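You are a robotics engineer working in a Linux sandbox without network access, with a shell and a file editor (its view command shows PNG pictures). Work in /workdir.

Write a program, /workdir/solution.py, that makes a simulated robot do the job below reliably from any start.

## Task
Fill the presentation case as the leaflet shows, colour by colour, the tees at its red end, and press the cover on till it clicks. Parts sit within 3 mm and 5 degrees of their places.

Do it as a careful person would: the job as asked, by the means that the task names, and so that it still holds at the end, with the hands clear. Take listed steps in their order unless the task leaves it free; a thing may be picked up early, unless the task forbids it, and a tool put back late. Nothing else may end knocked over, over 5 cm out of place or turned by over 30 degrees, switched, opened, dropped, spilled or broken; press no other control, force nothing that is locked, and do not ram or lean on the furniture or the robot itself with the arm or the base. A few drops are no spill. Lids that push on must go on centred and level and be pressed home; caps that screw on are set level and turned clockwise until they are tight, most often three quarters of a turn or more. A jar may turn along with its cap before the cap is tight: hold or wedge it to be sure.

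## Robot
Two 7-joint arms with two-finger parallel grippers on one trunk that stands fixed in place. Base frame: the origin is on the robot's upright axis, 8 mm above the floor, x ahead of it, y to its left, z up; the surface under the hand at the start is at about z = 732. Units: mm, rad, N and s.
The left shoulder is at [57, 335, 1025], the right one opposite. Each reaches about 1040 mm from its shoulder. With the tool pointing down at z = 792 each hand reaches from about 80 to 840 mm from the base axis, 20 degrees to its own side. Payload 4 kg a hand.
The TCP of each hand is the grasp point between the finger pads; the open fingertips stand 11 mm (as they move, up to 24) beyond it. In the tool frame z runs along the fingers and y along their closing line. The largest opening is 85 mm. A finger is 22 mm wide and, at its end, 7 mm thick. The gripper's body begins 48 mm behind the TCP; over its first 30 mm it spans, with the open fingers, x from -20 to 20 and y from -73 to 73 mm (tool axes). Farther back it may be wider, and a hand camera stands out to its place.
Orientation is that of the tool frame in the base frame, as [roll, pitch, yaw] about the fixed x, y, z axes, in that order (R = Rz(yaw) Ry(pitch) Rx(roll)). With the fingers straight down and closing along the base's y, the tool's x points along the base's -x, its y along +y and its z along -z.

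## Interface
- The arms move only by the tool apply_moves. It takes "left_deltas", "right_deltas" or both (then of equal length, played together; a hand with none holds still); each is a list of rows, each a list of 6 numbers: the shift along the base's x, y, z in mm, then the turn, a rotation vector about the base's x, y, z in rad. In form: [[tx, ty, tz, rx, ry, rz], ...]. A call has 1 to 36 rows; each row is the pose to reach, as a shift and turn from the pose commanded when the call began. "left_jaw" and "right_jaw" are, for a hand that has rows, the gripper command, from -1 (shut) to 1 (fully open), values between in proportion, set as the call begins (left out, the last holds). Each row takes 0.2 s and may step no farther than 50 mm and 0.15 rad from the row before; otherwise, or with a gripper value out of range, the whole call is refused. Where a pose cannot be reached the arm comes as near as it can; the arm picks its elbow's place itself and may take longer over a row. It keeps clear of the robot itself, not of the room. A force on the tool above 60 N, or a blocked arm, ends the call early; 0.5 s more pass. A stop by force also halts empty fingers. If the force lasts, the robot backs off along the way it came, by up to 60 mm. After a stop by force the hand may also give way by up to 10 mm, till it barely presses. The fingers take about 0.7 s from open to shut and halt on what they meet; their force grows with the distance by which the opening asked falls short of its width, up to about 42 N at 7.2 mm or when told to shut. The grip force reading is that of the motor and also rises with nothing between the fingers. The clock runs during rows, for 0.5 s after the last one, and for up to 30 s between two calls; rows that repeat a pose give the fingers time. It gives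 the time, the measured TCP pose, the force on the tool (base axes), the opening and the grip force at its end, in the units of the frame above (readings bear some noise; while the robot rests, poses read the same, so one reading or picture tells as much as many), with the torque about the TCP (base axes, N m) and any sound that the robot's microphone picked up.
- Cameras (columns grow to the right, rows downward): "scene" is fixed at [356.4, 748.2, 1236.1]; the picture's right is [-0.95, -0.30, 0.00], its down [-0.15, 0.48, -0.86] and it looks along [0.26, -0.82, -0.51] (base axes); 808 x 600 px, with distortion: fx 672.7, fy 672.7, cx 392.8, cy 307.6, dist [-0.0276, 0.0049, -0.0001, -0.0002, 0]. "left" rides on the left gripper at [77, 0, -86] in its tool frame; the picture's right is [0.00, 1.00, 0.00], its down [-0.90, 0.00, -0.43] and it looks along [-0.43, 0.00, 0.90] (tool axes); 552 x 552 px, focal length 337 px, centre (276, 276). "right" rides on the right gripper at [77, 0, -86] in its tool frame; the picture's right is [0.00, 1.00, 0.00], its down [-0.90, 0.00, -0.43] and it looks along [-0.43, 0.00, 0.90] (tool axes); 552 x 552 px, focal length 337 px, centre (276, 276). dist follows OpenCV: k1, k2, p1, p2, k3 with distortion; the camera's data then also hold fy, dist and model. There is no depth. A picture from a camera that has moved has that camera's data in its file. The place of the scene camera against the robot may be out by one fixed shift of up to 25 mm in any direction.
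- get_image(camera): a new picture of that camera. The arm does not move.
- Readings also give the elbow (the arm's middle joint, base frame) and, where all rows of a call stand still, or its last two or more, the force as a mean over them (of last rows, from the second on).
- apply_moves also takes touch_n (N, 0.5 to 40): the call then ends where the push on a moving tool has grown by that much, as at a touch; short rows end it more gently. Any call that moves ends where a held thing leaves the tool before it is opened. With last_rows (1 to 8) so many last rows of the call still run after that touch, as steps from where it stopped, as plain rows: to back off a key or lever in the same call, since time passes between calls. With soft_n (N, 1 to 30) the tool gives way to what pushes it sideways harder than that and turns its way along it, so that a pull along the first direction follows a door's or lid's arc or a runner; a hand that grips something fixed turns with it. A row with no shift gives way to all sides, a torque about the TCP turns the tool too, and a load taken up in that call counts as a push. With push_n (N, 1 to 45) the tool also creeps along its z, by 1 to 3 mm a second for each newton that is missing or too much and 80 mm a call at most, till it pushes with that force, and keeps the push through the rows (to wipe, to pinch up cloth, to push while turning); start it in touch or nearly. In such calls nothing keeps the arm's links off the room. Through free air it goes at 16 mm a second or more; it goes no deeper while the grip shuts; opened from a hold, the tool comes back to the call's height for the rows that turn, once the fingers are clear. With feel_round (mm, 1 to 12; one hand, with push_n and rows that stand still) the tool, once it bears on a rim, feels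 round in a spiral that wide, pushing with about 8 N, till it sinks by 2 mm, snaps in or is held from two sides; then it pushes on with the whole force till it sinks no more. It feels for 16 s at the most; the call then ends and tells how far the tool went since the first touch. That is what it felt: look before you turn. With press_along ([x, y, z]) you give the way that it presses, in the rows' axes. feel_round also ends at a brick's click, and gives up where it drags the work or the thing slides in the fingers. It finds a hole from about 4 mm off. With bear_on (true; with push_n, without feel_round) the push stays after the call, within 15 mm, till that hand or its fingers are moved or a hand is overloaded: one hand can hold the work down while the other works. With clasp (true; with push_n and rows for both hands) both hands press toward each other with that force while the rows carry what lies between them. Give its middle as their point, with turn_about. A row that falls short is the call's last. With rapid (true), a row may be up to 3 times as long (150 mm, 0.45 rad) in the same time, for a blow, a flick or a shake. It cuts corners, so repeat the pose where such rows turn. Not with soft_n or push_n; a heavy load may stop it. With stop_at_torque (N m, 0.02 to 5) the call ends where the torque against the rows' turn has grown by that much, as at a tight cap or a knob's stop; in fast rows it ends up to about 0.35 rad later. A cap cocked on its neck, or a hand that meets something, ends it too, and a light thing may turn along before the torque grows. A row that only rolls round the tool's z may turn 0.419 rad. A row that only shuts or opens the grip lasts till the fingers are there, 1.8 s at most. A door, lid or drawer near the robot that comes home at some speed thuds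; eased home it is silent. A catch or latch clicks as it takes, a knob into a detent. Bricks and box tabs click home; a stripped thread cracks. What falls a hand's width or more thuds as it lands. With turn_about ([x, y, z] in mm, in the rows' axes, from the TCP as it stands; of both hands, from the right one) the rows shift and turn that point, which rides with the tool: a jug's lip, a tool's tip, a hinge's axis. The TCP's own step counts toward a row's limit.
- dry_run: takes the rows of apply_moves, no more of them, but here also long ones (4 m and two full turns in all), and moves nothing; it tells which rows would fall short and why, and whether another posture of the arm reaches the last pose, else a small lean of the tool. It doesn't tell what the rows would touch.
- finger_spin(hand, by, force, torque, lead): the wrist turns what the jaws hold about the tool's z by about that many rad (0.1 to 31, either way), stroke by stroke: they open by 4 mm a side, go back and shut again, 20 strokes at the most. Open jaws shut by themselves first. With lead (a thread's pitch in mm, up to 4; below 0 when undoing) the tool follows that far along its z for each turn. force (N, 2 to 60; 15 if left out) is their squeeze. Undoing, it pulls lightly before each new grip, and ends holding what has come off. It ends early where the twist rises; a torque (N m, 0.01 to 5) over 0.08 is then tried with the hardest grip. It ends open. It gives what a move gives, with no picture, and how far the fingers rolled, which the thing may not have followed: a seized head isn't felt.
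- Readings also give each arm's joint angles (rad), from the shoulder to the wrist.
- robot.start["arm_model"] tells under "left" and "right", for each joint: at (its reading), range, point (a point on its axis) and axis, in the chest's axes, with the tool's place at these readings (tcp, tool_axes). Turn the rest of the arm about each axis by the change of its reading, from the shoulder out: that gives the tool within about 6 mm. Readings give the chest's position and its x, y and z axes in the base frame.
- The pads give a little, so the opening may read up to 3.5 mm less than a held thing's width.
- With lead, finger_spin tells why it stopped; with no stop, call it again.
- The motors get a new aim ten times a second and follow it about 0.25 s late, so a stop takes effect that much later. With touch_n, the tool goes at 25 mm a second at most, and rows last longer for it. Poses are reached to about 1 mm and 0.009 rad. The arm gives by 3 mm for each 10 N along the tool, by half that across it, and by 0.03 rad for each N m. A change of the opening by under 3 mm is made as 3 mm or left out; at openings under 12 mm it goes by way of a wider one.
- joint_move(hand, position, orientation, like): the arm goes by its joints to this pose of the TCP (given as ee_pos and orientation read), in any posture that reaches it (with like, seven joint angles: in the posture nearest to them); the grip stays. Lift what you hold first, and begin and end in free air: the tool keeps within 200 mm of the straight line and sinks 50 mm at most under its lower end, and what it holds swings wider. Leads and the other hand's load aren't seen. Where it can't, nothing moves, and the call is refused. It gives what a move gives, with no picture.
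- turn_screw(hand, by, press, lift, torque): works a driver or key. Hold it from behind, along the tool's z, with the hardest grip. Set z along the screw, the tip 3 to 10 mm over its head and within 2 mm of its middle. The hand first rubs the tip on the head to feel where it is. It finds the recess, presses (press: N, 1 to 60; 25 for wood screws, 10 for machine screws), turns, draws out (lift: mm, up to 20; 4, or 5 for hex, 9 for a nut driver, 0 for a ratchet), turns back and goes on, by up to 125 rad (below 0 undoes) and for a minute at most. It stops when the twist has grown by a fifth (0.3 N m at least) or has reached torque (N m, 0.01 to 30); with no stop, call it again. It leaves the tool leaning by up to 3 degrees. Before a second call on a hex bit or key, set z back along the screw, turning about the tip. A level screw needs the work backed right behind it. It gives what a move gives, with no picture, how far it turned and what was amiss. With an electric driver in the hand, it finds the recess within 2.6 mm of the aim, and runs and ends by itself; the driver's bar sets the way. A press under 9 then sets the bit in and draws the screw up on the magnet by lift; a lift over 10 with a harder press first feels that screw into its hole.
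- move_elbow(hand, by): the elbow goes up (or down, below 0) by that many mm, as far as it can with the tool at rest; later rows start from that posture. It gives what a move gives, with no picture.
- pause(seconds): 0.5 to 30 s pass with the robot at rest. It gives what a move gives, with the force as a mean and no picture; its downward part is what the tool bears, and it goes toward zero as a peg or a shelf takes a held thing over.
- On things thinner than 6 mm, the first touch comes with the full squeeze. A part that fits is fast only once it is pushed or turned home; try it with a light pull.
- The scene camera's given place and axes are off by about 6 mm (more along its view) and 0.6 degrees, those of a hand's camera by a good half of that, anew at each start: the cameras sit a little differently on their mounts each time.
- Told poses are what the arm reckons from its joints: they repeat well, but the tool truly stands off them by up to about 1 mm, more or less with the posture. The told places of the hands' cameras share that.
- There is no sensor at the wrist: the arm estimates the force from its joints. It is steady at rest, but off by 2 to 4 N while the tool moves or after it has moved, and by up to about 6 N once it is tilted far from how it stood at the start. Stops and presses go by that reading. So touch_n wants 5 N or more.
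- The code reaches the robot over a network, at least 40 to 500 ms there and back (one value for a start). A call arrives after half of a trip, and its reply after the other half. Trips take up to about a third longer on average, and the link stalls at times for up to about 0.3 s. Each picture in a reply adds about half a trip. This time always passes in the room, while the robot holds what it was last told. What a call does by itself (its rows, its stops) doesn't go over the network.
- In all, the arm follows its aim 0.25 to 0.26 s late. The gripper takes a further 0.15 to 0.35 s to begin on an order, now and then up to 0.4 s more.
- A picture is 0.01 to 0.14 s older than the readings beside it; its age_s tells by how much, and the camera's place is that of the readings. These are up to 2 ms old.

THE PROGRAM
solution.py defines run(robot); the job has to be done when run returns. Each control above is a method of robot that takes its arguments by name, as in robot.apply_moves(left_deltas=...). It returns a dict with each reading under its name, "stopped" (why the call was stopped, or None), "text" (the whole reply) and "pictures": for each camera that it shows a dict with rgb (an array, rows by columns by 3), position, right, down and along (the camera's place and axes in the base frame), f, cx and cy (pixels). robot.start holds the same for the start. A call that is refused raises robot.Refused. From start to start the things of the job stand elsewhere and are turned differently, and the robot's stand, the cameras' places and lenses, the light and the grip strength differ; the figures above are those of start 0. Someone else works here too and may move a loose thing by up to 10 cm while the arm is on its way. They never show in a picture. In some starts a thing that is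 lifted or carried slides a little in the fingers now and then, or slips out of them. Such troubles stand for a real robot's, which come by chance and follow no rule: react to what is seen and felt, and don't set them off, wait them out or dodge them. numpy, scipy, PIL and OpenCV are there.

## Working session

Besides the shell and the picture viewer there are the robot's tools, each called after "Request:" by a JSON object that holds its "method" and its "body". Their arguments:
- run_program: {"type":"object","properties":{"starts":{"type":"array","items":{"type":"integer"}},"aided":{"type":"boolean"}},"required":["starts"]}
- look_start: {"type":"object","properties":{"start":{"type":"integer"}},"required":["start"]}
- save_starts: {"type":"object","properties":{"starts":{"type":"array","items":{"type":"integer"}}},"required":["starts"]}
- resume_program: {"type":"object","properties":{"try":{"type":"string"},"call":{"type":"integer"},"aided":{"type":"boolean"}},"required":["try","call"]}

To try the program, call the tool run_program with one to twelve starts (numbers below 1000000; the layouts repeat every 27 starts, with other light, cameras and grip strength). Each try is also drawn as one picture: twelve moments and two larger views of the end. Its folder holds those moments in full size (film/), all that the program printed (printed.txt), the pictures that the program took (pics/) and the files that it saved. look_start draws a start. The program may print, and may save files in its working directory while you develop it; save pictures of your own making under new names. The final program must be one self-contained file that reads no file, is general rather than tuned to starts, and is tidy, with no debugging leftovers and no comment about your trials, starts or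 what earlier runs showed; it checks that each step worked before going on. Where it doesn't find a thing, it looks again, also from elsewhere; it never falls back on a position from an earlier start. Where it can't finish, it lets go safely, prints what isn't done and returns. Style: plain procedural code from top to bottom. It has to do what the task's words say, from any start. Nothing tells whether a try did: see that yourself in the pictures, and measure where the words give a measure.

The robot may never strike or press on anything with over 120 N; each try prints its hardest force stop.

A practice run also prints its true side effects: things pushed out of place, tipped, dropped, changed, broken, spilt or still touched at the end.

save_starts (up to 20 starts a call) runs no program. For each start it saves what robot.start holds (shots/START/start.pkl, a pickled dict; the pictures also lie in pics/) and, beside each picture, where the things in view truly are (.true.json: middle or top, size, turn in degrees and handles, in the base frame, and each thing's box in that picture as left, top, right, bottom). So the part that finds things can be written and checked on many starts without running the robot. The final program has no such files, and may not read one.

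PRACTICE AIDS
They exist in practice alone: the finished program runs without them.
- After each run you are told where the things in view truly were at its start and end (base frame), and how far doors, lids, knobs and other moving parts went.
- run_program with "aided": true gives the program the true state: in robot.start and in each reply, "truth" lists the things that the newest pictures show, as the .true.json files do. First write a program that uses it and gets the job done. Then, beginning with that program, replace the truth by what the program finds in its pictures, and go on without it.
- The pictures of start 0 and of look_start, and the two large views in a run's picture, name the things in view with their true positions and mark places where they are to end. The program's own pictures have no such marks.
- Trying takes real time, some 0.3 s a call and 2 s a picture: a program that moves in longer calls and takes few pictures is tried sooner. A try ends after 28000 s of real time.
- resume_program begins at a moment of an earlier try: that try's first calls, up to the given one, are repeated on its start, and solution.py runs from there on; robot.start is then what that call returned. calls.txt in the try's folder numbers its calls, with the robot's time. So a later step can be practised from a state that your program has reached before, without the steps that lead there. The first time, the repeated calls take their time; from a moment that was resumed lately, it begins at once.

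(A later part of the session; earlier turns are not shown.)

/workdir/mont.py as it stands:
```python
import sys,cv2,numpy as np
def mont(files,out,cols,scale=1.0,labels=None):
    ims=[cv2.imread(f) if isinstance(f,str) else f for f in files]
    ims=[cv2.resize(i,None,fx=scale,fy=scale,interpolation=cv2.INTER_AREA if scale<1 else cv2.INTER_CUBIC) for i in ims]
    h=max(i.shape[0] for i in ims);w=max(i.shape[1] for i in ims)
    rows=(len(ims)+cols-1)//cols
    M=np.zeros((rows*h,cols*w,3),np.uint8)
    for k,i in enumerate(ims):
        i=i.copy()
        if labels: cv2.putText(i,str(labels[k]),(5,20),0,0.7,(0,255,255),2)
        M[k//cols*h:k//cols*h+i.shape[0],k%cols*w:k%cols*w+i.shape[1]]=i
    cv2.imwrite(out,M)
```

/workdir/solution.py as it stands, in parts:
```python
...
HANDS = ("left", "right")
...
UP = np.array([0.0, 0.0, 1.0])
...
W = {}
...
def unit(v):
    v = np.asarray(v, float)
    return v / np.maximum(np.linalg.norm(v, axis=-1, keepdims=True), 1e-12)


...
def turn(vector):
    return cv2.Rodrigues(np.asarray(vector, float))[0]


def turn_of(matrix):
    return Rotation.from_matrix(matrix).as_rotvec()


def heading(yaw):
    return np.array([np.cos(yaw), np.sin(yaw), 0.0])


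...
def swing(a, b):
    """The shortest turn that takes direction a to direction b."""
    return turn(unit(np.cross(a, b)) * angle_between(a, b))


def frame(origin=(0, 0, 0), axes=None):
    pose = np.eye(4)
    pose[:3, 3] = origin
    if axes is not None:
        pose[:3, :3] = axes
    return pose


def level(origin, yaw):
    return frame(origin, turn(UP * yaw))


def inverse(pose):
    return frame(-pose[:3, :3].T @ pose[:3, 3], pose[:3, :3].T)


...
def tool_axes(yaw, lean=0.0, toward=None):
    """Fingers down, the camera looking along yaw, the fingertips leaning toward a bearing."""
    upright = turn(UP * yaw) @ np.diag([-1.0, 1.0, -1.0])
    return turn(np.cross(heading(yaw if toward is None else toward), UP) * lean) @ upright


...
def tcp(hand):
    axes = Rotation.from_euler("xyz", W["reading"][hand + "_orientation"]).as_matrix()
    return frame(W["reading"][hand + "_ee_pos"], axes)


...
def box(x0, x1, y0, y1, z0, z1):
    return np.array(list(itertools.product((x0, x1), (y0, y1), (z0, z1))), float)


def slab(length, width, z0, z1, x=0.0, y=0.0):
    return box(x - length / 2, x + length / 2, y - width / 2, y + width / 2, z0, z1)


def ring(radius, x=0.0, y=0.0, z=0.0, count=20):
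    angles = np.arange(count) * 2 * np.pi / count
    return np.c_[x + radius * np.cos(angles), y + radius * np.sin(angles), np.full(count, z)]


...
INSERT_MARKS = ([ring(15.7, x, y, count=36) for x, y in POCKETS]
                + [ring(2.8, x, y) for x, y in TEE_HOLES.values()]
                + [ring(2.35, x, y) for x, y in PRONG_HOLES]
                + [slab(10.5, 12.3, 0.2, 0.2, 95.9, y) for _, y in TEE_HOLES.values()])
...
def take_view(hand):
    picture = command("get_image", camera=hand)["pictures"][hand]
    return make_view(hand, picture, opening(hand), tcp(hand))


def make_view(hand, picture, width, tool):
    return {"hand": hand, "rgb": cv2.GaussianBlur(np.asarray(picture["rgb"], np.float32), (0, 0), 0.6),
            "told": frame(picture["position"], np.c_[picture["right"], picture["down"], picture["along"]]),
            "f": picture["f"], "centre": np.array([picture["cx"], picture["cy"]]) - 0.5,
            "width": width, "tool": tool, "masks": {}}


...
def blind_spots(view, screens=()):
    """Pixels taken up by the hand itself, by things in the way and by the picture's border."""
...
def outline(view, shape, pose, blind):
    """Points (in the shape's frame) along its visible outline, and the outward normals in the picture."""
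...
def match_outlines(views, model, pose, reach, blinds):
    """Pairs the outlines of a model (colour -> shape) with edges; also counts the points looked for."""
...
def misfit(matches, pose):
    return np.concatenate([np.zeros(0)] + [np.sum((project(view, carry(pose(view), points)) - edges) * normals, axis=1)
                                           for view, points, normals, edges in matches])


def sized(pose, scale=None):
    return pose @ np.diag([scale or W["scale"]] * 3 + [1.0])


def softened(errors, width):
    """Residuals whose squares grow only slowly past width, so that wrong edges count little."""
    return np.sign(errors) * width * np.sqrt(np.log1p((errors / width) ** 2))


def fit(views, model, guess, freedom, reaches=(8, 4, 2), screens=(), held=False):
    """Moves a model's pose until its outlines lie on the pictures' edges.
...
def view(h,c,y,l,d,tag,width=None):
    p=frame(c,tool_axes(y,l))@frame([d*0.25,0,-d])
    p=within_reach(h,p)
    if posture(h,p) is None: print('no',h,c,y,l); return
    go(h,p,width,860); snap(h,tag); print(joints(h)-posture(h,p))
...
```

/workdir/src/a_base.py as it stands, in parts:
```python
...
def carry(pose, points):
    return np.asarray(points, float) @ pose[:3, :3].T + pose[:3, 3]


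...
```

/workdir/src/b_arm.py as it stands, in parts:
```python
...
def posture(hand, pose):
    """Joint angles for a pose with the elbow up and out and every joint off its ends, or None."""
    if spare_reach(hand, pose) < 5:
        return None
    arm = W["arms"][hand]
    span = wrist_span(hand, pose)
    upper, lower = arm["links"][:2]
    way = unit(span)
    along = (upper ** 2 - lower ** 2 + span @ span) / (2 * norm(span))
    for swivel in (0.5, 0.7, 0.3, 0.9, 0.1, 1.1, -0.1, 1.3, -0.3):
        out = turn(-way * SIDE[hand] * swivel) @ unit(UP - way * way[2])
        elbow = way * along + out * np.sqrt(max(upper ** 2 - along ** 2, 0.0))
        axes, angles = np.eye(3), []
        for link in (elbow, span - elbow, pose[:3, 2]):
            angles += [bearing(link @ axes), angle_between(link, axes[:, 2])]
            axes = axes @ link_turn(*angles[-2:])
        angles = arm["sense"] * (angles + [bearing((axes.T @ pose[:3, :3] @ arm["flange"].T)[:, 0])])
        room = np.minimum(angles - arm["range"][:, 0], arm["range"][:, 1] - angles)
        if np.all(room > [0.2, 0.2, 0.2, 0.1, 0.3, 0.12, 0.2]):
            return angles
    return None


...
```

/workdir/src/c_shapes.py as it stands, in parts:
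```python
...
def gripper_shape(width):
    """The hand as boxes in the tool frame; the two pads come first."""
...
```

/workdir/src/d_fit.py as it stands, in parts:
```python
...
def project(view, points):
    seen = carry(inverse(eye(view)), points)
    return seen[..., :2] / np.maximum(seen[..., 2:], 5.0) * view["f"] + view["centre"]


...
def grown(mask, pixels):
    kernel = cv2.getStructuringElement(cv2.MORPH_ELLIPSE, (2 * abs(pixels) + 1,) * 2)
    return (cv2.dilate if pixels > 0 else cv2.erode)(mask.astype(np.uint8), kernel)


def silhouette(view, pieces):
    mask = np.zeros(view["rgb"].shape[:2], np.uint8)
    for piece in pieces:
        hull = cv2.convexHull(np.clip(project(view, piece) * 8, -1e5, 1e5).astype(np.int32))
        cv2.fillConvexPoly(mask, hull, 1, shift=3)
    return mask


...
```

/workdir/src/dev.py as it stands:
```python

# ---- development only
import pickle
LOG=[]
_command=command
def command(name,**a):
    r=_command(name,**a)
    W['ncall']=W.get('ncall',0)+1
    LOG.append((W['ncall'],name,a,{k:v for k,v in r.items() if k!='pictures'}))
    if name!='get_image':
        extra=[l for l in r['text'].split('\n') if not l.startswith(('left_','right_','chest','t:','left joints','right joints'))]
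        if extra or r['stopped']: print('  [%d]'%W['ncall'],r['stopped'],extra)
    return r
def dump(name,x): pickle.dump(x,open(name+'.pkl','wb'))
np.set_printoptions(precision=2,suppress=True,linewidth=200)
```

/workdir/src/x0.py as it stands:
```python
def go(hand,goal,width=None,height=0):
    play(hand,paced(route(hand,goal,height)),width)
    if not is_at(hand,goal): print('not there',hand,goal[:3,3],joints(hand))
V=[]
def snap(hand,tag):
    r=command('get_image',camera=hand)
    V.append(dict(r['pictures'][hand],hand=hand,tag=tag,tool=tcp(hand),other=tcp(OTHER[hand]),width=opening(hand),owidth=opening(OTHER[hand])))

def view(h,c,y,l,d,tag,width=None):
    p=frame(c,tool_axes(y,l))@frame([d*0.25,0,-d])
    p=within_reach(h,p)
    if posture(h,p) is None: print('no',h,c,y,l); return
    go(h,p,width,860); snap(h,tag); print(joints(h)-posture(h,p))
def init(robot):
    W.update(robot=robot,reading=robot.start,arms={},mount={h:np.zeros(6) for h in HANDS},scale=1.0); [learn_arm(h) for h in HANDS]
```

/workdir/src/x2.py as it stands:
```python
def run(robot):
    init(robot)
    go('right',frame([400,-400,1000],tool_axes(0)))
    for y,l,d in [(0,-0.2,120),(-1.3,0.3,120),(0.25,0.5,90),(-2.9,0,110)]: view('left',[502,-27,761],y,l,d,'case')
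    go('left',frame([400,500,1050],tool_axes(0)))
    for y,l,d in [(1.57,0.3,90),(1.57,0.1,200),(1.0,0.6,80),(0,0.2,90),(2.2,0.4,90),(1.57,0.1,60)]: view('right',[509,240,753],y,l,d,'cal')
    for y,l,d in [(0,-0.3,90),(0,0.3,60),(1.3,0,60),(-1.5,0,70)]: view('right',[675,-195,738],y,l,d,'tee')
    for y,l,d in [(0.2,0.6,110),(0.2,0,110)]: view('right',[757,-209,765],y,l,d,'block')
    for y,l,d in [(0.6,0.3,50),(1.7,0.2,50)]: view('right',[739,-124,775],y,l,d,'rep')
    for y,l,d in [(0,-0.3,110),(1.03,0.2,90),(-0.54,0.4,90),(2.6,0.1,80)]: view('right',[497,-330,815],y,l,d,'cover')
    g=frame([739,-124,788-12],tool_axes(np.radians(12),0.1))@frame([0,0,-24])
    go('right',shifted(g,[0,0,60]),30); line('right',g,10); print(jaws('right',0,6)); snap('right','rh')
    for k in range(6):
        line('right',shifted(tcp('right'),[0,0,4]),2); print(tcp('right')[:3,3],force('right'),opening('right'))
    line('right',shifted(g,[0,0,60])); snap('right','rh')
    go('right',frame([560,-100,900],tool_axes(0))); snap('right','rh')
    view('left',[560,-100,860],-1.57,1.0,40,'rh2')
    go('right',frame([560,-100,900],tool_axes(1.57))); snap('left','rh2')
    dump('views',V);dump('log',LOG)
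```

```bash
cd /workdir; sed -i 's/0.3, 0.12, 0.2\]/0.3, 0.12, 0.15]/' src/b_arm.py; sed -i 's/tool_axes(np.radians(12),0.1)/tool_axes(np.radians(192),0)/' src/x2.py; cat src/[a-d]_*.py src/dev.py src/x0.py src/x2.py > solution.py
```

```text
(no output)
```

Request:
{"method": "run_program", "body": {"starts": [0], "aided": true}}

```text
start 0: the program ran to its end; ended at 197 s after 84 calls; force stops 0; side effects: gc fork is still touched; picture: runs/007_start0/film.png
truly, at the start (base frame, mm): presentation case middle [502.0, -27.0, 747.0], turned -76.0 degrees; green insert middle [507.0, 278.0, 752.0], turned -84.0 degrees; white lake ball middle [734.0, 282.0, 759.0], turned 87.0 degrees; yellow lake ball middle [657.0, 328.0, 759.0], turned 86.0 degrees; white lake ball middle [689.0, 205.0, 759.0], turned 87.0 degrees; orange lake ball middle [673.0, 266.0, 759.0], turned 87.0 degrees; pink lake ball middle [750.0, 220.0, 759.0], turned 84.0 degrees; orange lake ball middle [718.0, 344.0, 759.0], turned 89.0 degrees; pitch mark repairer middle [739.0, -124.0, 762.0], turned -78.0 degrees; red castle tee middle [672.0, -226.0, 738.0], turned 151.0 degrees; blue castle tee middle [679.0, -167.0, 738.0], turned -112.0 degrees; yellow castle tee middle [775.0, -292.0, 760.0], turned -78.0 degrees; pink castle tee middle [758.0, -209.0, 763.0], turned -78.0 degrees; clear cover middle [497.0, -330.0, 776.0], turned -121.0 degrees; ball rest middle [703.0, 274.0, 737.0], turned -76.0 degrees
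truly, at the end (base frame, mm): presentation case middle [502.0, -27.0, 747.0], turned -76.0 degrees; green insert middle [548.0, 367.0, 752.0], turned -83.0 degrees; white lake ball middle [734.0, 282.0, 759.0], turned 87.0 degrees; yellow lake ball middle [657.0, 328.0, 759.0], turned 86.0 degrees; white lake ball middle [689.0, 205.0, 759.0], turned 87.0 degrees; orange lake ball middle [673.0, 266.0, 759.0], turned 87.0 degrees; pink lake ball middle [750.0, 220.0, 759.0], turned 84.0 degrees; orange lake ball middle [718.0, 344.0, 759.0], turned 89.0 degrees; pitch mark repairer middle [560.0, -101.0, 862.0], turned -180.0 degrees; red castle tee middle [672.0, -226.0, 738.0], turned 151.0 degrees; blue castle tee middle [679.0, -167.0, 738.0], turned -112.0 degrees; yellow castle tee middle [775.0, -292.0, 760.0], turned -78.0 degrees; pink castle tee middle [758.0, -209.0, 763.0], turned -78.0 degrees; clear cover middle [497.0, -330.0, 776.0], turned -121.0 degrees; tee block middle [757.0, -209.0, 744.0], turned -78.0 degrees; ball rest middle [703.0, 274.0, 737.0], turned -76.0 degrees
[-0.11  0.14 -0.39 -0.02  0.33  0.1  -0.19]
[ 0.58 -0.13  0.91  0.   -0.95  0.    0.82]
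[ 0.14 -0.05  0.24 -0.02 -0.13 -0.14  0.08]
[ 0.26 -0.07  0.56 -0.01 -0.45 -0.08  0.3 ]
[ 0.32 -0.06  0.74 -0.   -0.78  0.02  0.46]
[ 0.26 -0.04  0.84  0.01 -0.71 -0.01  0.29]
[ 0.05 -0.01  0.09 -0.02 -0.03 -0.05  0.  ]
[-0.01  0.03 -0.06 -0.01  0.06  0.01 -0.02]
[ 0.07 -0.01  0.29 -0.02 -0.28  0.02  0.1 ]
[ 0.15 -0.04  0.54 -0.   -0.52 -0.03  0.2 ]
[-0.03  0.04 -0.23 -0.    0.21  0.01 -0.04]
[-0.01  0.03 -0.04 -0.02  0.04  0.03 -0.02]
[ 0.38 -0.06  0.87  0.01 -0.82 -0.07  0.49]
[ 0.05 -0.01  0.12 -0.02 -0.11 -0.02  0.07]
[ 0.23 -0.09  0.38 -0.01 -0.19 -0.25  0.07]
[ 0.03 -0.01  0.14 -0.01 -0.12 -0.05  0.04]
[ 0.18  0.    0.36  0.   -0.41  0.05  0.27]
[ 0.13 -0.02  0.56 -0.02 -0.53  0.01  0.16]
[-0.1   0.12 -0.26 -0.03  0.18  0.08 -0.14]
[ 0.84 -0.17  1.2   0.02 -0.78 -0.01  0.76]
[ 0.39 -0.16  0.57 -0.02 -0.21 -0.27  0.22]
[ 0.44 -0.12  0.74  0.01 -0.48 -0.09  0.43]
6.9
[ 738.9 -124.4  803.8] [ 0.8 -0.5 -0.6] 6.9
[ 738.8 -124.2  807.6] [ 0.   0.4 -0.7] 6.9
[ 738.6 -124.3  811.3] [ 0.3 -0.1 -1.6] 6.9
[ 738.6 -124.4  815.6] [ 0.5 -0.7 -0.8] 6.9
[ 738.6 -124.3  819.7] [ 1.5  0.3 -1.4] 6.9
[ 738.7 -124.3  823.6] [ 1.7  0.7 -1.8] 6.9
[ 0.07 -0.02  0.13 -0.01 -0.13  0.08  0.09]
```

```bash
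cd /workdir; cat > t3.py <<'E'
from solution import *
from mont import mont
A=pickle.load(open('runs/007_start0/views.pkl','rb'))
V=[dict(make_view(v['hand'],v,v['width'],v['tool']),tag=v['tag'],other=v['other']) for v in A]
W.update(mount={h:np.zeros(6) for h in HANDS},scale=1.0)
if __name__=='__main__':
  P0=level([507,278,753],np.radians(-84.5));M=[]
  for v in V:
    if v['tag']!='cal': continue
    P,q=fit([v],{None:INSERT_MARKS},P0,[9,9,9,.1,.1,.1],(12,9,6,3,2)); print(q,P[:3,3],v['tool'][:3,3])
    if q>0.8: M+=match_outlines([v],{None:INSERT_MARKS},lambda v:P,2,[blind_spots(v)])[0]
  def res2(x,M):
    W['mount']['right']=x[:6]; P=sized(level(x[6:9],x[9]),x[10])
    return softened(misfit(M,lambda v:P),1.0)
  s=least_squares(res2,np.r_[np.zeros(6),P0[:3,3],np.radians(-84.5),1],args=(M,),x_scale='jac'); x=s.x
  print(x[:3],x[3:6]*1000,x[6:9],np.degrees(x[9]),x[10],np.std(s.fun))
  mont([v['rgb'][130:430,126:426,::-1].astype(np.uint8) for v in V if v['tag'] in('rep','rh','rh2')],'tmp/a.jpg',4,1.6)
E
python3 t3.py
```

```text
0.3391003460207612 [507.41 279.14 752.44] [510.  192.2 833.3]
0.2832080200501253 [507.6  282.22 747.34] [508.  170.8 947.5]
0.31742738589211617 [516.65 286.26 748.09] [475.9 188.8 807.5]
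0.28731942215088285 [504.78 279.13 752.05] [469.2 240.3 836.5]
0.25384615384615383 [509.04 279.9  751.49] [542.1 195.  827.3]
0.2073669849931787 [505.7  273.66 757.14] [508.8 219.2 812. ]
[0. 0. 0.] [0. 0. 0.] [507. 278. 753.] -84.5 1.0 nan
numpy/_core/_methods.py:222: RuntimeWarning: Degrees of freedom <= 0 for slice
  ret = _var(a, axis=axis, dtype=dtype, out=out, ddof=ddof,
numpy/_core/_methods.py:180: RuntimeWarning: invalid value encountered in divide
  arrmean = um.true_divide(arrmean, div, out=arrmean,
numpy/_core/_methods.py:214: RuntimeWarning: invalid value encountered in scalar divide
  ret = ret.dtype.type(ret / rcount)
```

View /workdir/tmp/a.jpg

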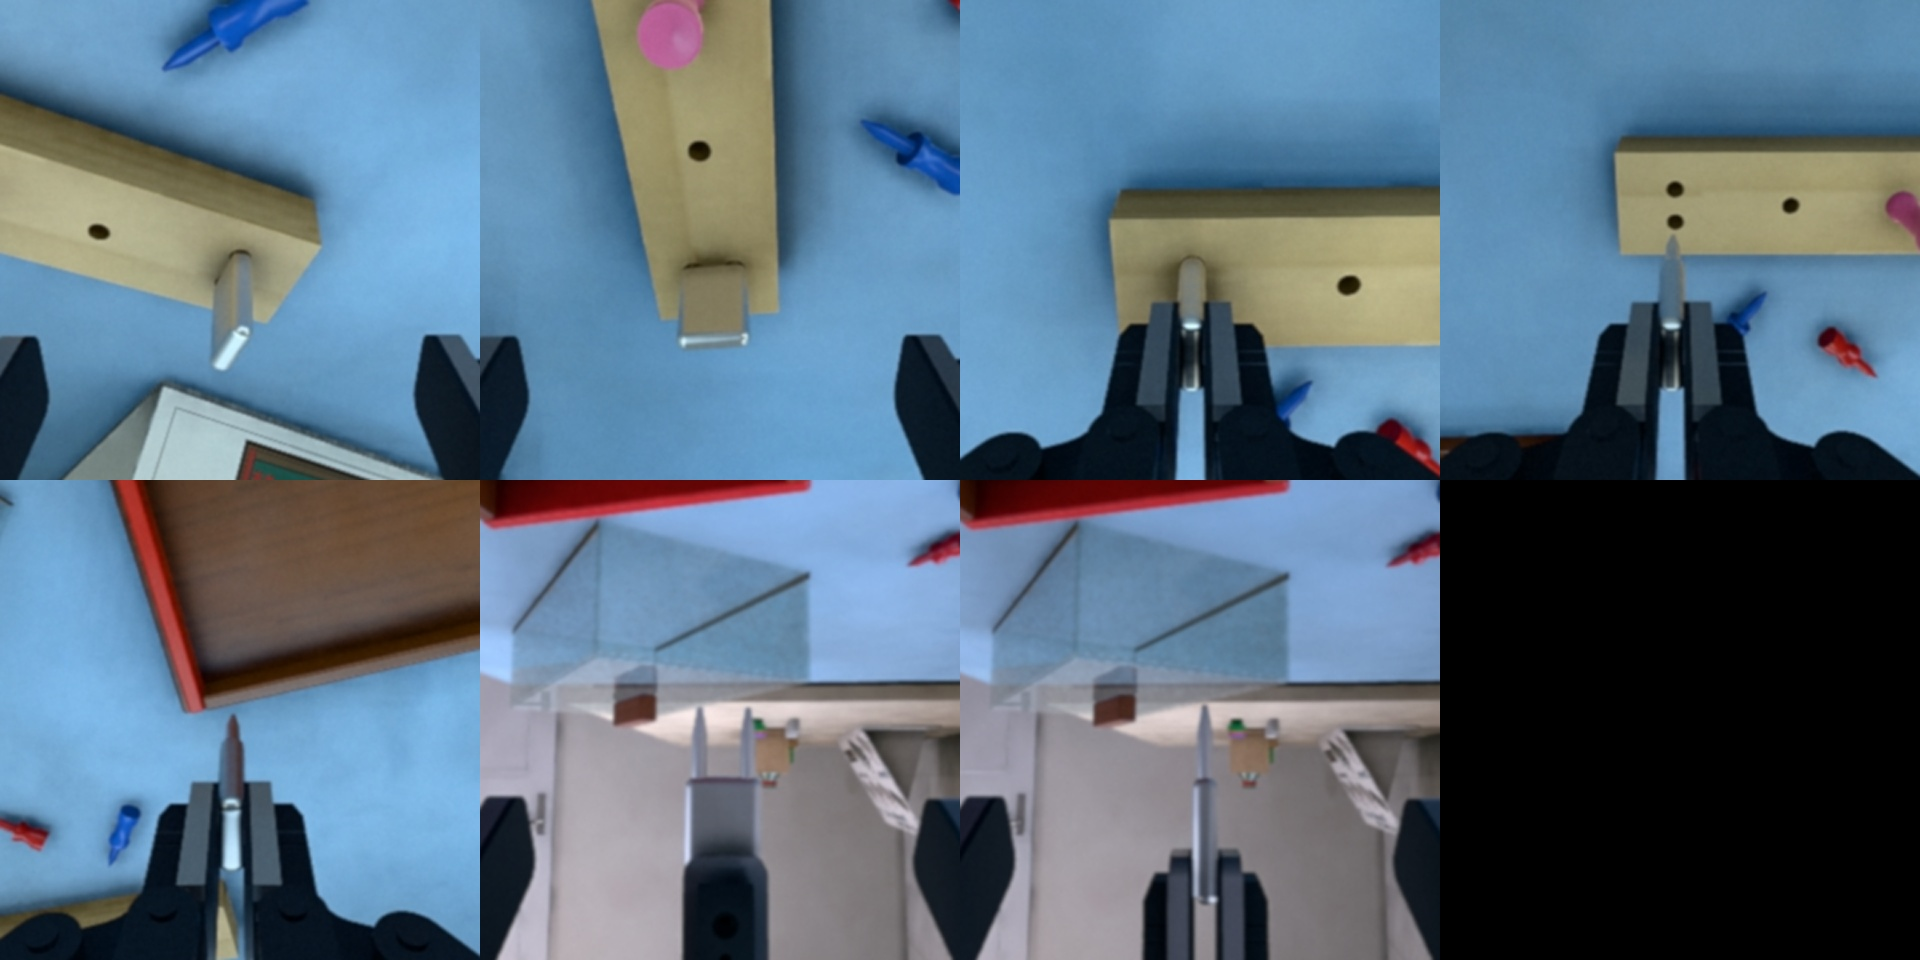

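```bash
cd /workdir; sed -i 's/level(\[507,278,753\],np.radians(-84.5))/level([548,367,753],np.radians(-83))/; s/np.radians(-84.5),1\]/np.radians(-83),1]/' t3.py; python3 t3.py
cat > t4.py <<'E'
from t3 import *
W['mount']['left']=np.array([-2.13,0.78,3.1,-8.68e-3,3.04e-3,-4.75e-3])
v=V[0]
for w in (85.2,):
  pads=gripper_shape(w)[:2]; blind=grown(silhouette(v,[carry(v['tool'],p) for p in gripper_shape(w)[4:11]]),3)
  im=cv2.resize((255*(v['rgb'][...,::-1]/255.)**0.6).astype(np.uint8),None,fx=6,fy=6,interpolation=cv2.INTER_CUBIC)
  for p in pads: cv2.polylines(im,[cv2.convexHull((project(v,carry(v['tool'],p))*6+3).astype(np.int32))],True,(0,255,0),1)
  cv2.imwrite('tmp/b.jpg',np.hstack([im[310*6:480*6,60*6:175*6],im[310*6:480*6,385*6:500*6]]))
E
python3 t4.py
```

```text
0.3323529411764706 [548.91 383.65 741.7 ] [510.  192.2 833.3]
0.9883720930232558 [548.34 372.05 753.32] [508.  170.8 947.5]
0.8821752265861027 [549.8  369.64 755.37] [475.9 188.8 807.5]
1.0 [551.42 366.69 753.26] [469.2 240.3 836.5]
0.983402489626556 [545.86 371.38 755.13] [542.1 195.  827.3]
0.9259259259259259 [548.32 371.79 753.75] [508.8 219.2 812. ]
[ 1.27 -3.58 -0.59] [ 1.28 -0.08  4.58] [547.38 366.91 752.68] -83.47968623550005 0.9942775795476403 0.29928365471868595
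```

View /workdir/tmp/b.jpg

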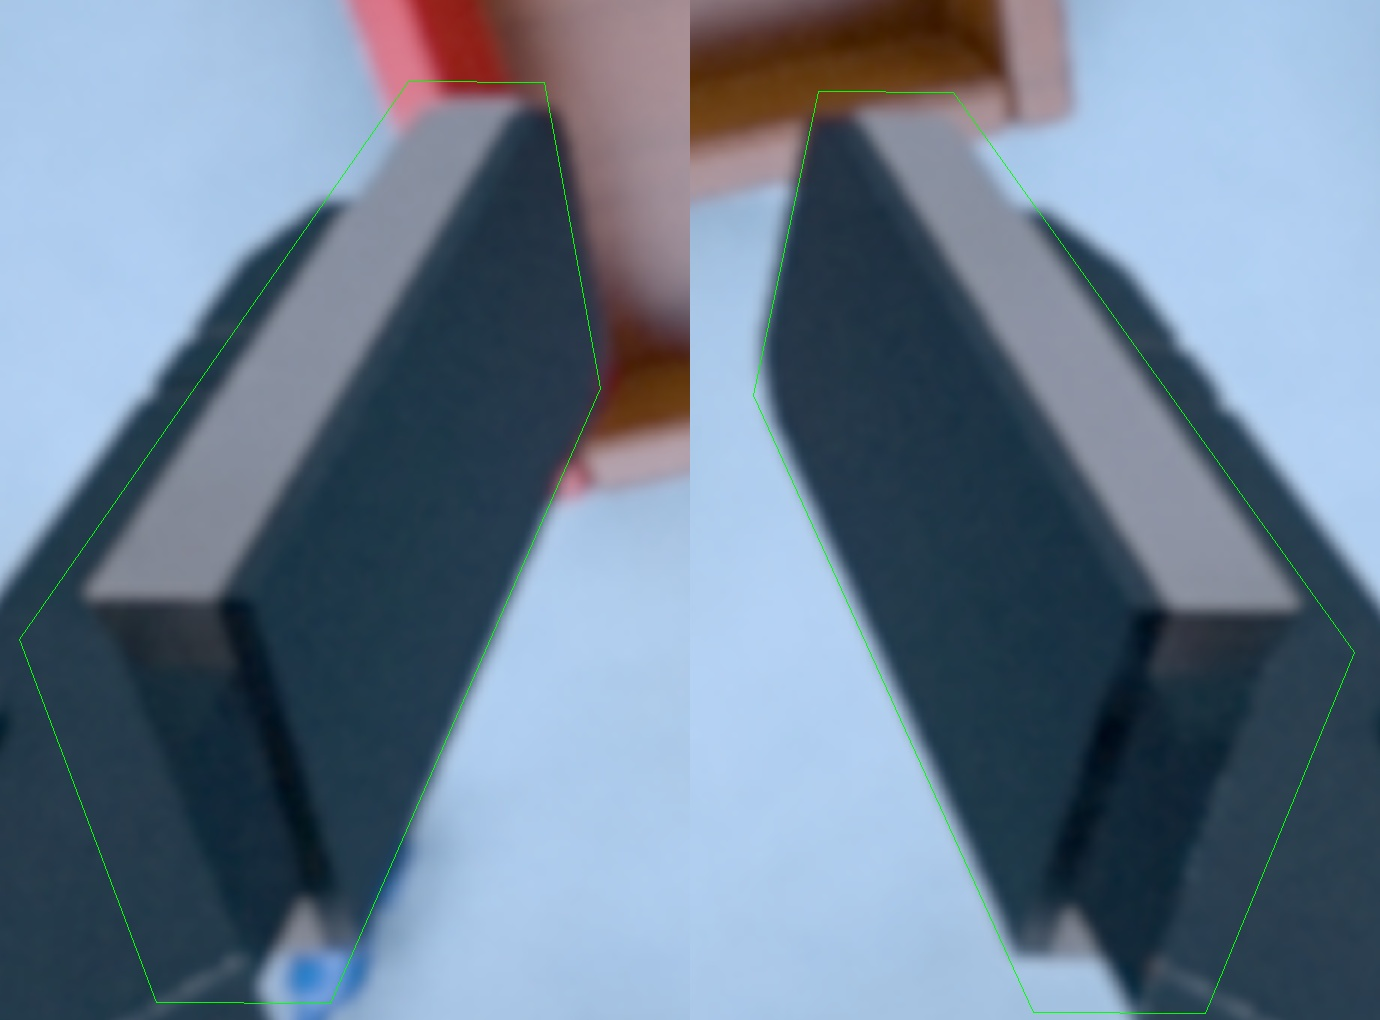

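```bash
cd /workdir; cat > src/e_colour.py <<'E'

# ------------------------------------------------------------------ colours

# name: middle hue and spread in degrees, least saturation, least brightness
HUES = {"green": (153, 34, 0.35, 0.08), "blue": (219, 15, 0.62, 0.17), "red": (358, 16, 0.5, 0.15),
        "pink": (326, 30, 0.22, 0.3), "yellow": (58, 19, 0.55, 0.25), "orange": (19, 16, 0.42, 0.45)}


def colour_mask(view, colour):
    if colour not in view["masks"]:
        if "hsv" not in view:
            view["hsv"] = cv2.cvtColor(view["rgb"] / 255, cv2.COLOR_RGB2HSV)
        hue, saturation, value = cv2.split(view["hsv"])
        if colour == "wood":
            red, green, blue = cv2.split(view["rgb"])
            mask = (red > 1.1 * blue + 2) & (red > 0.92 * green)
        else:
            middle, spread, least_saturation, least_value = HUES[colour]
            mask = ((np.abs((hue - middle + 180) % 360 - 180) < spread)
                    & (saturation > least_saturation) & (value > least_value))
        view["masks"][colour] = mask.astype(np.uint8)
    return view["masks"][colour]

E
cat src/[a-e]_*.py src/dev.py > solution.py
cat > dv.py <<'E'
from solution import *
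from mont import mont
def sd(v,shape,P,e):
    o=[]
    for p in shape:
        px=project(v,carry(P,p)); h=px[cv2.convexHull(px.astype(np.float32),returnPoints=False)[:,0]]
        n=unit((np.roll(h,-1,0)-h)[:,::-1]*[1,-1]); o.append((e@n.T-np.sum(n*h,1)).max(1))
    return np.min(o,0)
def shapefit(vs,f,x0,sig,reaches=(6,4,3,2,2)):
    x0=np.array(x0,float);x=x0.copy();sig=np.array(sig,float)
    for r in reaches:
        M=[(k,m) for k,(c,s,P) in enumerate(f(x)) for m in match_outlines(vs,{c:s},lambda v:sized(P),r,[blind_spots(v) for v in vs])[0] if len(m[1])]
        def res(y):
            F=f(x0+y*sig); return np.r_[softened(np.concatenate([sd(m[0],F[k][1],sized(F[k][2]),m[3]) for k,m in M]),r/4),y]
        s=least_squares(res,(x-x0)/sig,max_nfev=15,diff_step=None); x=x0+s.x*sig
    print('rms',np.std(s.fun),len(s.fun)); return x
def draw(v,items,size=480,pad=15):
    px=np.concatenate([project(v,carry(sized(P),p)) for c,s,P in items for p in s]); lo=np.maximum(px.min(0)-pad,0); hi=np.minimum(px.max(0)+pad,552); k=size/(hi-lo).max()
    im=cv2.warpAffine(v['rgb'][...,::-1].astype(np.uint8),np.array([[k,0,-lo[0]*k],[0,k,-lo[1]*k]]),(size,size),flags=cv2.INTER_CUBIC)
    for c,s,P in items:
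        p,n=outline(v,s,sized(P),blind_spots(v))
        for q in (project(v,carry(sized(P),p))-lo)*k: cv2.circle(im,(int(round(q[0])),int(round(q[1]))),1,(0,255,0),-1)
    return im
E
cat > t4.py <<'E'
from t3 import *
from dv import *
W['mount']['left']=np.array([-2.13,0.78,3.1,-8.68e-3,3.04e-3,-4.75e-3]); W['mount']['right']=np.array([1.27,-3.58,-0.59,1.28e-3,-0.08e-3,4.58e-3]); W['scale']=0.9925
T=lambda *t:[v for v in V if v['tag'] in t]
ims=[];Z=732
def case(x):
    P=level([x[0],x[1],Z],x[2]); return [('wood',[slab(x[3],x[4],0,x[5]),slab(x[6],x[7],x[5],x[8])],P),('red',[box(x[6]/2-x[9],x[6]/2,-x[7]/2,x[7]/2,x[5],x[8])],P)]
x=shapefit(T('case'),case,[502,-27,-1.326,238,137,9,223,122,29,7],[3,3,.03]+[3]*7); print('case',x); ims+=[draw(v,case(x)) for v in T('case')[1:3]]
def blk(x):
    P=level([x[0],x[1],Z],x[2]); return [('wood',[slab(x[3],x[4],0,x[5])],P),(None,[ring(x[6],x[7],0,x[5]),ring(x[6],x[8],0,x[5])],P)]
x=shapefit(T('block','rep','tee'),blk,[757,-209,-1.36,217,43,23,3,43,-43],[3,3,.03]+[3]*6); print('block',x); ims+=[draw(v,blk(x)) for v in T('block')[:1]]
def han(x):
    P=level([x[0],x[1],Z],x[2]); return [('wood',[slab(x[3],x[4],x[5],x[6])],P),(None,[slab(x[7],x[8],0,x[5])],P)]
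x=shapefit(T('cover'),han,[497,-330,-2.112,48,12,71,88,231,130],[3,3,.03]+[3]*6); print('handle',x); ims+=[draw(v,han(x)) for v in T('cover')[1:3]]+[draw(T('cover')[2],han(x)[:1])]
def lathe(pr): return [np.r_[ring(r0,z=z0),ring(r1,z=z1)] for (z0,r0),(z1,r1) in zip(pr,pr[1:]) if z1>z0]
def tee(L,y): return lathe([(-y[0],y[1]),(-y[0]+y[2],y[3]),(0,y[3]),(0,y[4]),(y[5],y[4]),(y[6],y[7]),(max(L-y[8],y[6]+0.01),y[7]),(L-y[9],y[10]),(L,y[11])])
def tees(x):
    y=x[:12];o=[]
    for c,k in (('red',12),('blue',18)):
        o.append((c,tee(x[k],y),frame(x[k+1:k+4],swing(UP,heading(x[k+4])+UP*x[k+5]))))
    o.append(('pink',tee(x[24],y),frame(x[25:28])));o.append(('yellow',tee(x[28],y),frame([x[29],x[30],x[27]])))
    return o
x=shapefit(T('tee','rep','block'),tees,[19,0.5,7,2.3,5,3,6,4,10,5,5.5,5.7, 17.5,672,-226,737.5,1.09,0, 23,679.5,-167.5,737.5,2.76,0, 35,758,-209,755,29,775,-292],[2]*12+[3,3,3,1,.1,.05]*2+[3]*7,(10,6,4,3,2,2)); print('tee',x[:12],x[12:]); ims+=[draw(v,tees(x)[k:k+1]) for v in T('tee')[1:3] for k in (0,1)]+[draw(T('block')[0],tees(x)[k:k+1]) for k in (2,3)]
mont(ims,'tmp/a.jpg',4,0.9)
E
python3 t4.py
```

```text
rms 0.2949923558299373 1020
case [502.51 -26.81  -1.33 233.05 135.47  13.44 223.13 122.41  28.55   7.16]
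rms 0.34676320551195156 1211
block [ 756.69 -208.53   -1.36  218.06   42.77   22.8     3.16   43.35  -42.11]
rms 0.42465831705655516 1098
handle [ 496.21 -330.51   -2.11   53.1    12.72   68.62   86.74  232.06  131.91]
rms 0.33363320968858273 2110
tee [19.25  0.65  6.72  2.47  5.92  1.71  5.89  4.43  9.47  5.65  5.7   5.96] [  17.24  672.13 -224.64  737.27    1.06    0.     23.21  680.82 -167.28  737.17    2.75    0.01   35.18  756.95 -209.08  754.52   29.36  775.08 -292.05]
```

View /workdir/tmp/a.jpg

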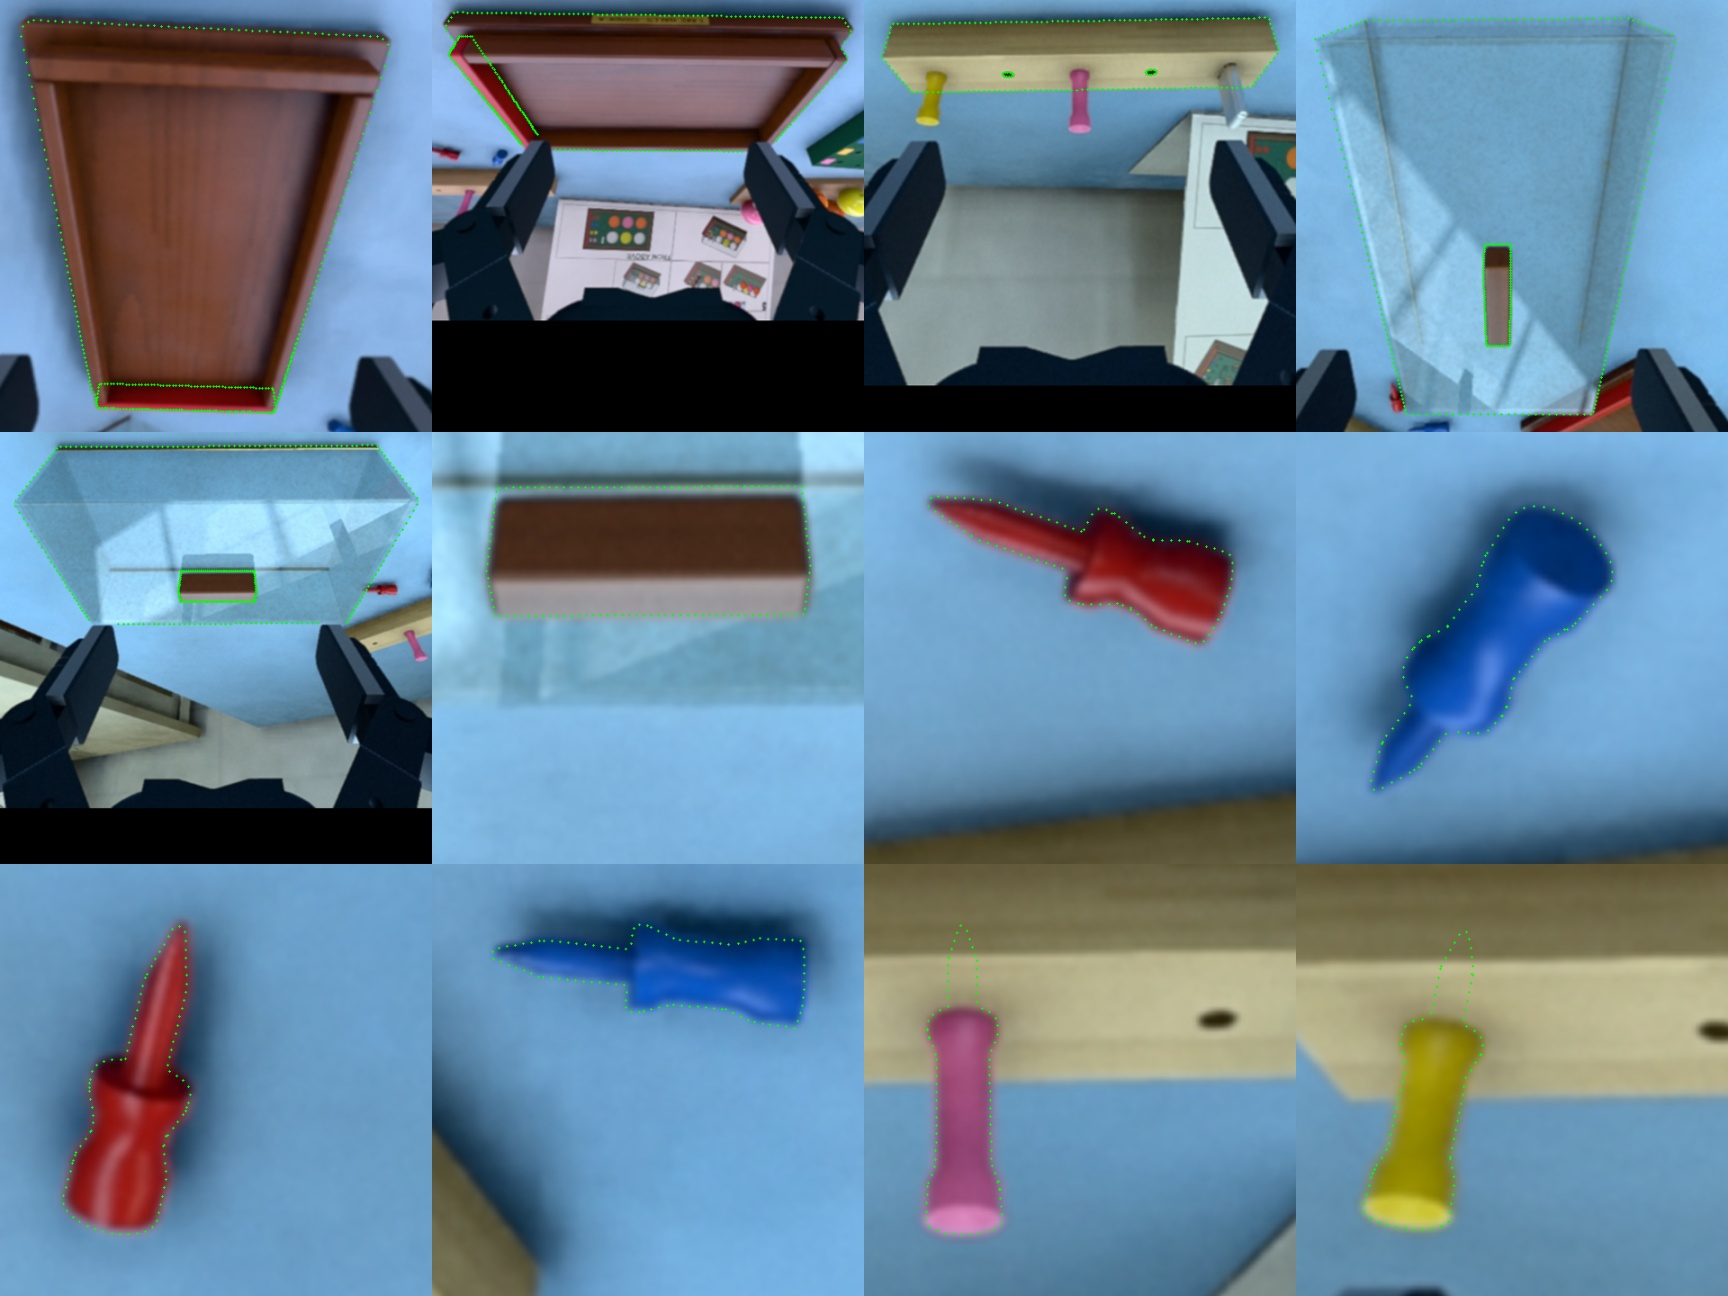

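```bash
cd /workdir; cat > src/x3.py <<'E'
def run(robot):
    init(robot); h='left'
    W['mount']['left']=np.array([-2.13,0.78,3.1,-8.68e-3,3.04e-3,-4.75e-3]); W['scale']=0.9925
    go(h,frame([510,250,830],tool_axes(0.5)))
    command('pause',seconds=1.0)
    C=tcp(h); P0=level([506.6,277.4,753.1],np.radians(-84.46))
    def mv(d,n=1,hold=0,**kw):
        nonlocal C
        d=np.array(d,float)
        command('apply_moves',left_deltas=[list(d*(k+1)/n) for k in range(n)]+[list(d)]*hold,**kw)
        C=frame(C[:3,3]+d[:3],turn(d[3:])@C[:3,:3]); T=tcp(h)
        v=take_view(h); P,q=fit([v],{None:INSERT_MARKS},P0,[5,5,5,0,0,.1],(4,2))
        M=inverse(T)@v['told']
        print(d[:3],d[5]*1000,hold,'err',T[:3,3]-C[:3,3],turn_of(T[:3,:3]@C[:3,:3].T).round(4)*1000,'cam',M[:3,3],'obj',P[:3,3]-P0[:3,3],'%.1f'%(1000*turn_of(P[:3,:3]@P0[:3,:3].T)[2]))
    Z=[0]*6
    mv(Z);mv([0.3,0,0,0,0,0]);mv([0.3,0,0,0,0,0]);mv([0.3,0,0,0,0,0]);mv([-0.3,0,0,0,0,0]);mv([-0.3,0,0,0,0,0]);mv([0,0.5,0,0,0,0]);mv([0,-0.5,0,0,0,0]);mv(Z,1,3)
    for k in [1,1,1,-1,-1]: mv([0,0,0,0,0,0.002*k])
    mv([0,0,-5,0,0,0],3);mv(Z);mv([0,0,-5,0,0,0],3,touch_n=8);mv([0,0,-5,0,0,0],3,3);mv([0,0,30,0,0,0],1,1);mv(Z);mv([20,0,0,0,0,0],1,1);mv([0,20,0,0,0,0],1,1);mv(Z);mv([0,-20,0,0,0,0],1,4);mv([0,0,-20,0,0,0],5,0);mv([0,0,-5,0,0,0],2,0)
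E
cat src/[a-e]_*.py src/dev.py src/x0.py src/x3.py > solution.py
```

```text
(no output)
```

Request:
{"method": "run_program", "body": {"starts": [0]}}

```text
start 0: the program ran to its end; ended at 34 s after 54 calls; force stops 0; side effects: none; picture: runs/008_start0/film.png
truly, at the start (base frame, mm): presentation case middle [502.0, -27.0, 747.0], turned -76.0 degrees; green insert middle [507.0, 278.0, 752.0], turned -84.0 degrees; white lake ball middle [734.0, 282.0, 759.0], turned 87.0 degrees; yellow lake ball middle [657.0, 328.0, 759.0], turned 86.0 degrees; white lake ball middle [689.0, 205.0, 759.0], turned 87.0 degrees; orange lake ball middle [673.0, 266.0, 759.0], turned 87.0 degrees; pink lake ball middle [750.0, 220.0, 759.0], turned 84.0 degrees; orange lake ball middle [718.0, 344.0, 759.0], turned 89.0 degrees; pitch mark repairer middle [739.0, -124.0, 762.0], turned -78.0 degrees; red castle tee middle [672.0, -226.0, 738.0], turned 151.0 degrees; blue castle tee middle [679.0, -167.0, 738.0], turned -112.0 degrees; yellow castle tee middle [775.0, -292.0, 760.0], turned -78.0 degrees; pink castle tee middle [758.0, -209.0, 763.0], turned -78.0 degrees; clear cover middle [497.0, -330.0, 776.0], turned -121.0 degrees; ball rest middle [703.0, 274.0, 737.0], turned -76.0 degrees
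truly, at the end (base frame, mm): presentation case middle [502.0, -27.0, 747.0], turned -76.0 degrees; green insert middle [507.0, 278.0, 752.0], turned -84.0 degrees; white lake ball middle [734.0, 282.0, 759.0], turned 87.0 degrees; yellow lake ball middle [657.0, 328.0, 759.0], turned 86.0 degrees; white lake ball middle [689.0, 205.0, 759.0], turned 87.0 degrees; orange lake ball middle [673.0, 266.0, 759.0], turned 87.0 degrees; pink lake ball middle [750.0, 220.0, 759.0], turned 84.0 degrees; orange lake ball middle [718.0, 344.0, 759.0], turned 89.0 degrees; pitch mark repairer middle [739.0, -124.0, 762.0], turned -78.0 degrees; red castle tee middle [672.0, -226.0, 738.0], turned 151.0 degrees; blue castle tee middle [679.0, -167.0, 738.0], turned -112.0 degrees; yellow castle tee middle [775.0, -292.0, 760.0], turned -78.0 degrees; pink castle tee middle [758.0, -209.0, 763.0], turned -78.0 degrees; clear cover middle [497.0, -330.0, 776.0], turned -121.0 degrees; ball rest middle [703.0, 274.0, 737.0], turned -76.0 degrees; leaflet middle [934.0, 120.0, 867.0], turned -89.0 degrees
 0. ] 0.0 0 err [ 0.1  0.4 -0.4] [0. 0. 0.] cam [ 76.74   0.6  -86.05] obj [ 0.26  0.14 -0.27] 0.8
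[-0.3  0.   0. ] 0.0 0 err [ 0.4  0.5 -0.4] [0. 0. 0.] cam [ 76.79   0.51 -86.05] obj [ 0.25  0.12 -0.27] 0.7
[-0.3  0.   0. ] 0.0 0 err [ 0.7  0.5 -0.4] [0. 0. 0.] cam [ 76.79   0.51 -86.05] obj [ 0.25  0.12 -0.26] 0.8
[0.  0.5 0. ] 0.0 0 err [ 0.1  1.  -0.1] [-1.   1.8  0. ] cam [ 76.47   0.36 -85.4 ] obj [ 0.44  0.17 -0.52] 1.0
[ 0.  -0.5  0. ] 0.0 0 err [-0.4  0.2  0. ] [ 1.8  1.  -0. ] cam [ 76.48   0.63 -85.65] obj [ 0.42  0.3  -0.33] 0.9
[0. 0. 0.] 0.0 3 err [-0.3  0.3  0. ] [0. 0. 0.] cam [ 76.61   0.42 -85.65] obj [ 0.37  0.2  -0.33] 0.8
[0. 0. 0.] 2.0 0 err [-0.3  0.3  0. ] [-0. -0. -2.] cam [ 76.61   0.42 -85.65] obj [ 0.37  0.23 -0.33] 0.9
[0. 0. 0.] 2.0 0 err [-0.3  0.1  0. ] [9.  2.7 4. ] cam [ 76.66   0.57 -85.5 ] obj [ 0.1   0.25 -0.59] 0.6
[0. 0. 0.] 2.0 0 err [-0.3  0.2  0. ] [9.  2.7 2. ] cam [ 76.8    0.53 -85.5 ] obj [ 0.04  0.19 -0.57] 0.7
[0. 0. 0.] -2.0 0 err [-0.3  0.2  0. ] [9.  2.7 4. ] cam [ 76.8    0.53 -85.5 ] obj [ 0.05  0.19 -0.55] 0.7
[0. 0. 0.] -2.0 0 err [-0.3  0.2  0. ] [9.  2.7 6. ] cam [ 76.8    0.53 -85.5 ] obj [ 0.04  0.19 -0.57] 0.6
[ 0.  0. -5.] 0.0 0 err [-0.2  1.2 -0.2] [8.9 4.9 5. ] cam [ 76.97   0.54 -85.64] obj [ 0.12  0.25 -0.52] 1.0
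[0. 0. 0.] 0.0 0 err [-0.1  1.1  0. ] [8.  4.4 6. ] cam [ 76.97   0.53 -85.64] obj [ 0.15  0.25 -0.44] 0.9
[ 0.  0. -5.] 0.0 0 err [0.  0.6 0.1] [9.8 5.4 5. ] cam [ 76.75   0.62 -85.54] obj [ 0.33  0.26 -0.43] 0.5
[ 0.  0. -5.] 0.0 3 err [ 0.1  0.7 -0.2] [8.  4.4 6. ] cam [ 76.61   0.56 -85.65] obj [ 0.23  0.26 -0.43] 0.7
[ 0.  0. 30.] 0.0 1 err [-0.1  0.8  0.4] [9.  2.7 6. ] cam [ 76.54   0.39 -85.5 ] obj [ 0.39  0.21 -0.36] 0.5
[0. 0. 0.] 0.0 0 err [-0.3  0.7 -0.1] [8.  4.4 6. ] cam [ 76.57   0.43 -85.55] obj [ 0.38  0.23 -0.38] 0.5
[20.  0.  0.] 0.0 1 err [-0.2  0.5 -0.5] [8.9 4.9 5. ] cam [ 76.57   0.43 -85.45] obj [ 0.39  0.04 -0.56] 0.7
[ 0. 20.  0.] 0.0 1 err [-0.2  0.4 -0.1] [8.  4.4 7. ] cam [ 76.87   0.78 -85.34] obj [ 0.12  0.2  -0.52] 0.8
[0. 0. 0.] 0.0 0 err [-0.1  0.2 -0.1] [8.  4.4 7. ] cam [ 76.91   0.92 -85.34] obj [ 0.08  0.25 -0.49] 0.8
[  0. -20.   0.] 0.0 4 err [-0.1  0.3  0.1] [8.  4.4 7. ] cam [ 76.92   0.7  -85.54] obj [ 0.31  0.18 -0.35] 0.7
[  0.   0. -20.] 0.0 0 err [-0.7  0.  -0.6] [8.9 4.9 7. ] cam [ 76.56   0.81 -85.94] obj [ 0.49  0.21 -0.24] 0.6
[ 0.  0. -5.] 0.0 0 err [0.1 0.7 0. ] [8.9 4.9 7. ] cam [ 76.65   0.86 -85.74] obj [ 0.32  0.34 -0.33] 1.2
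```

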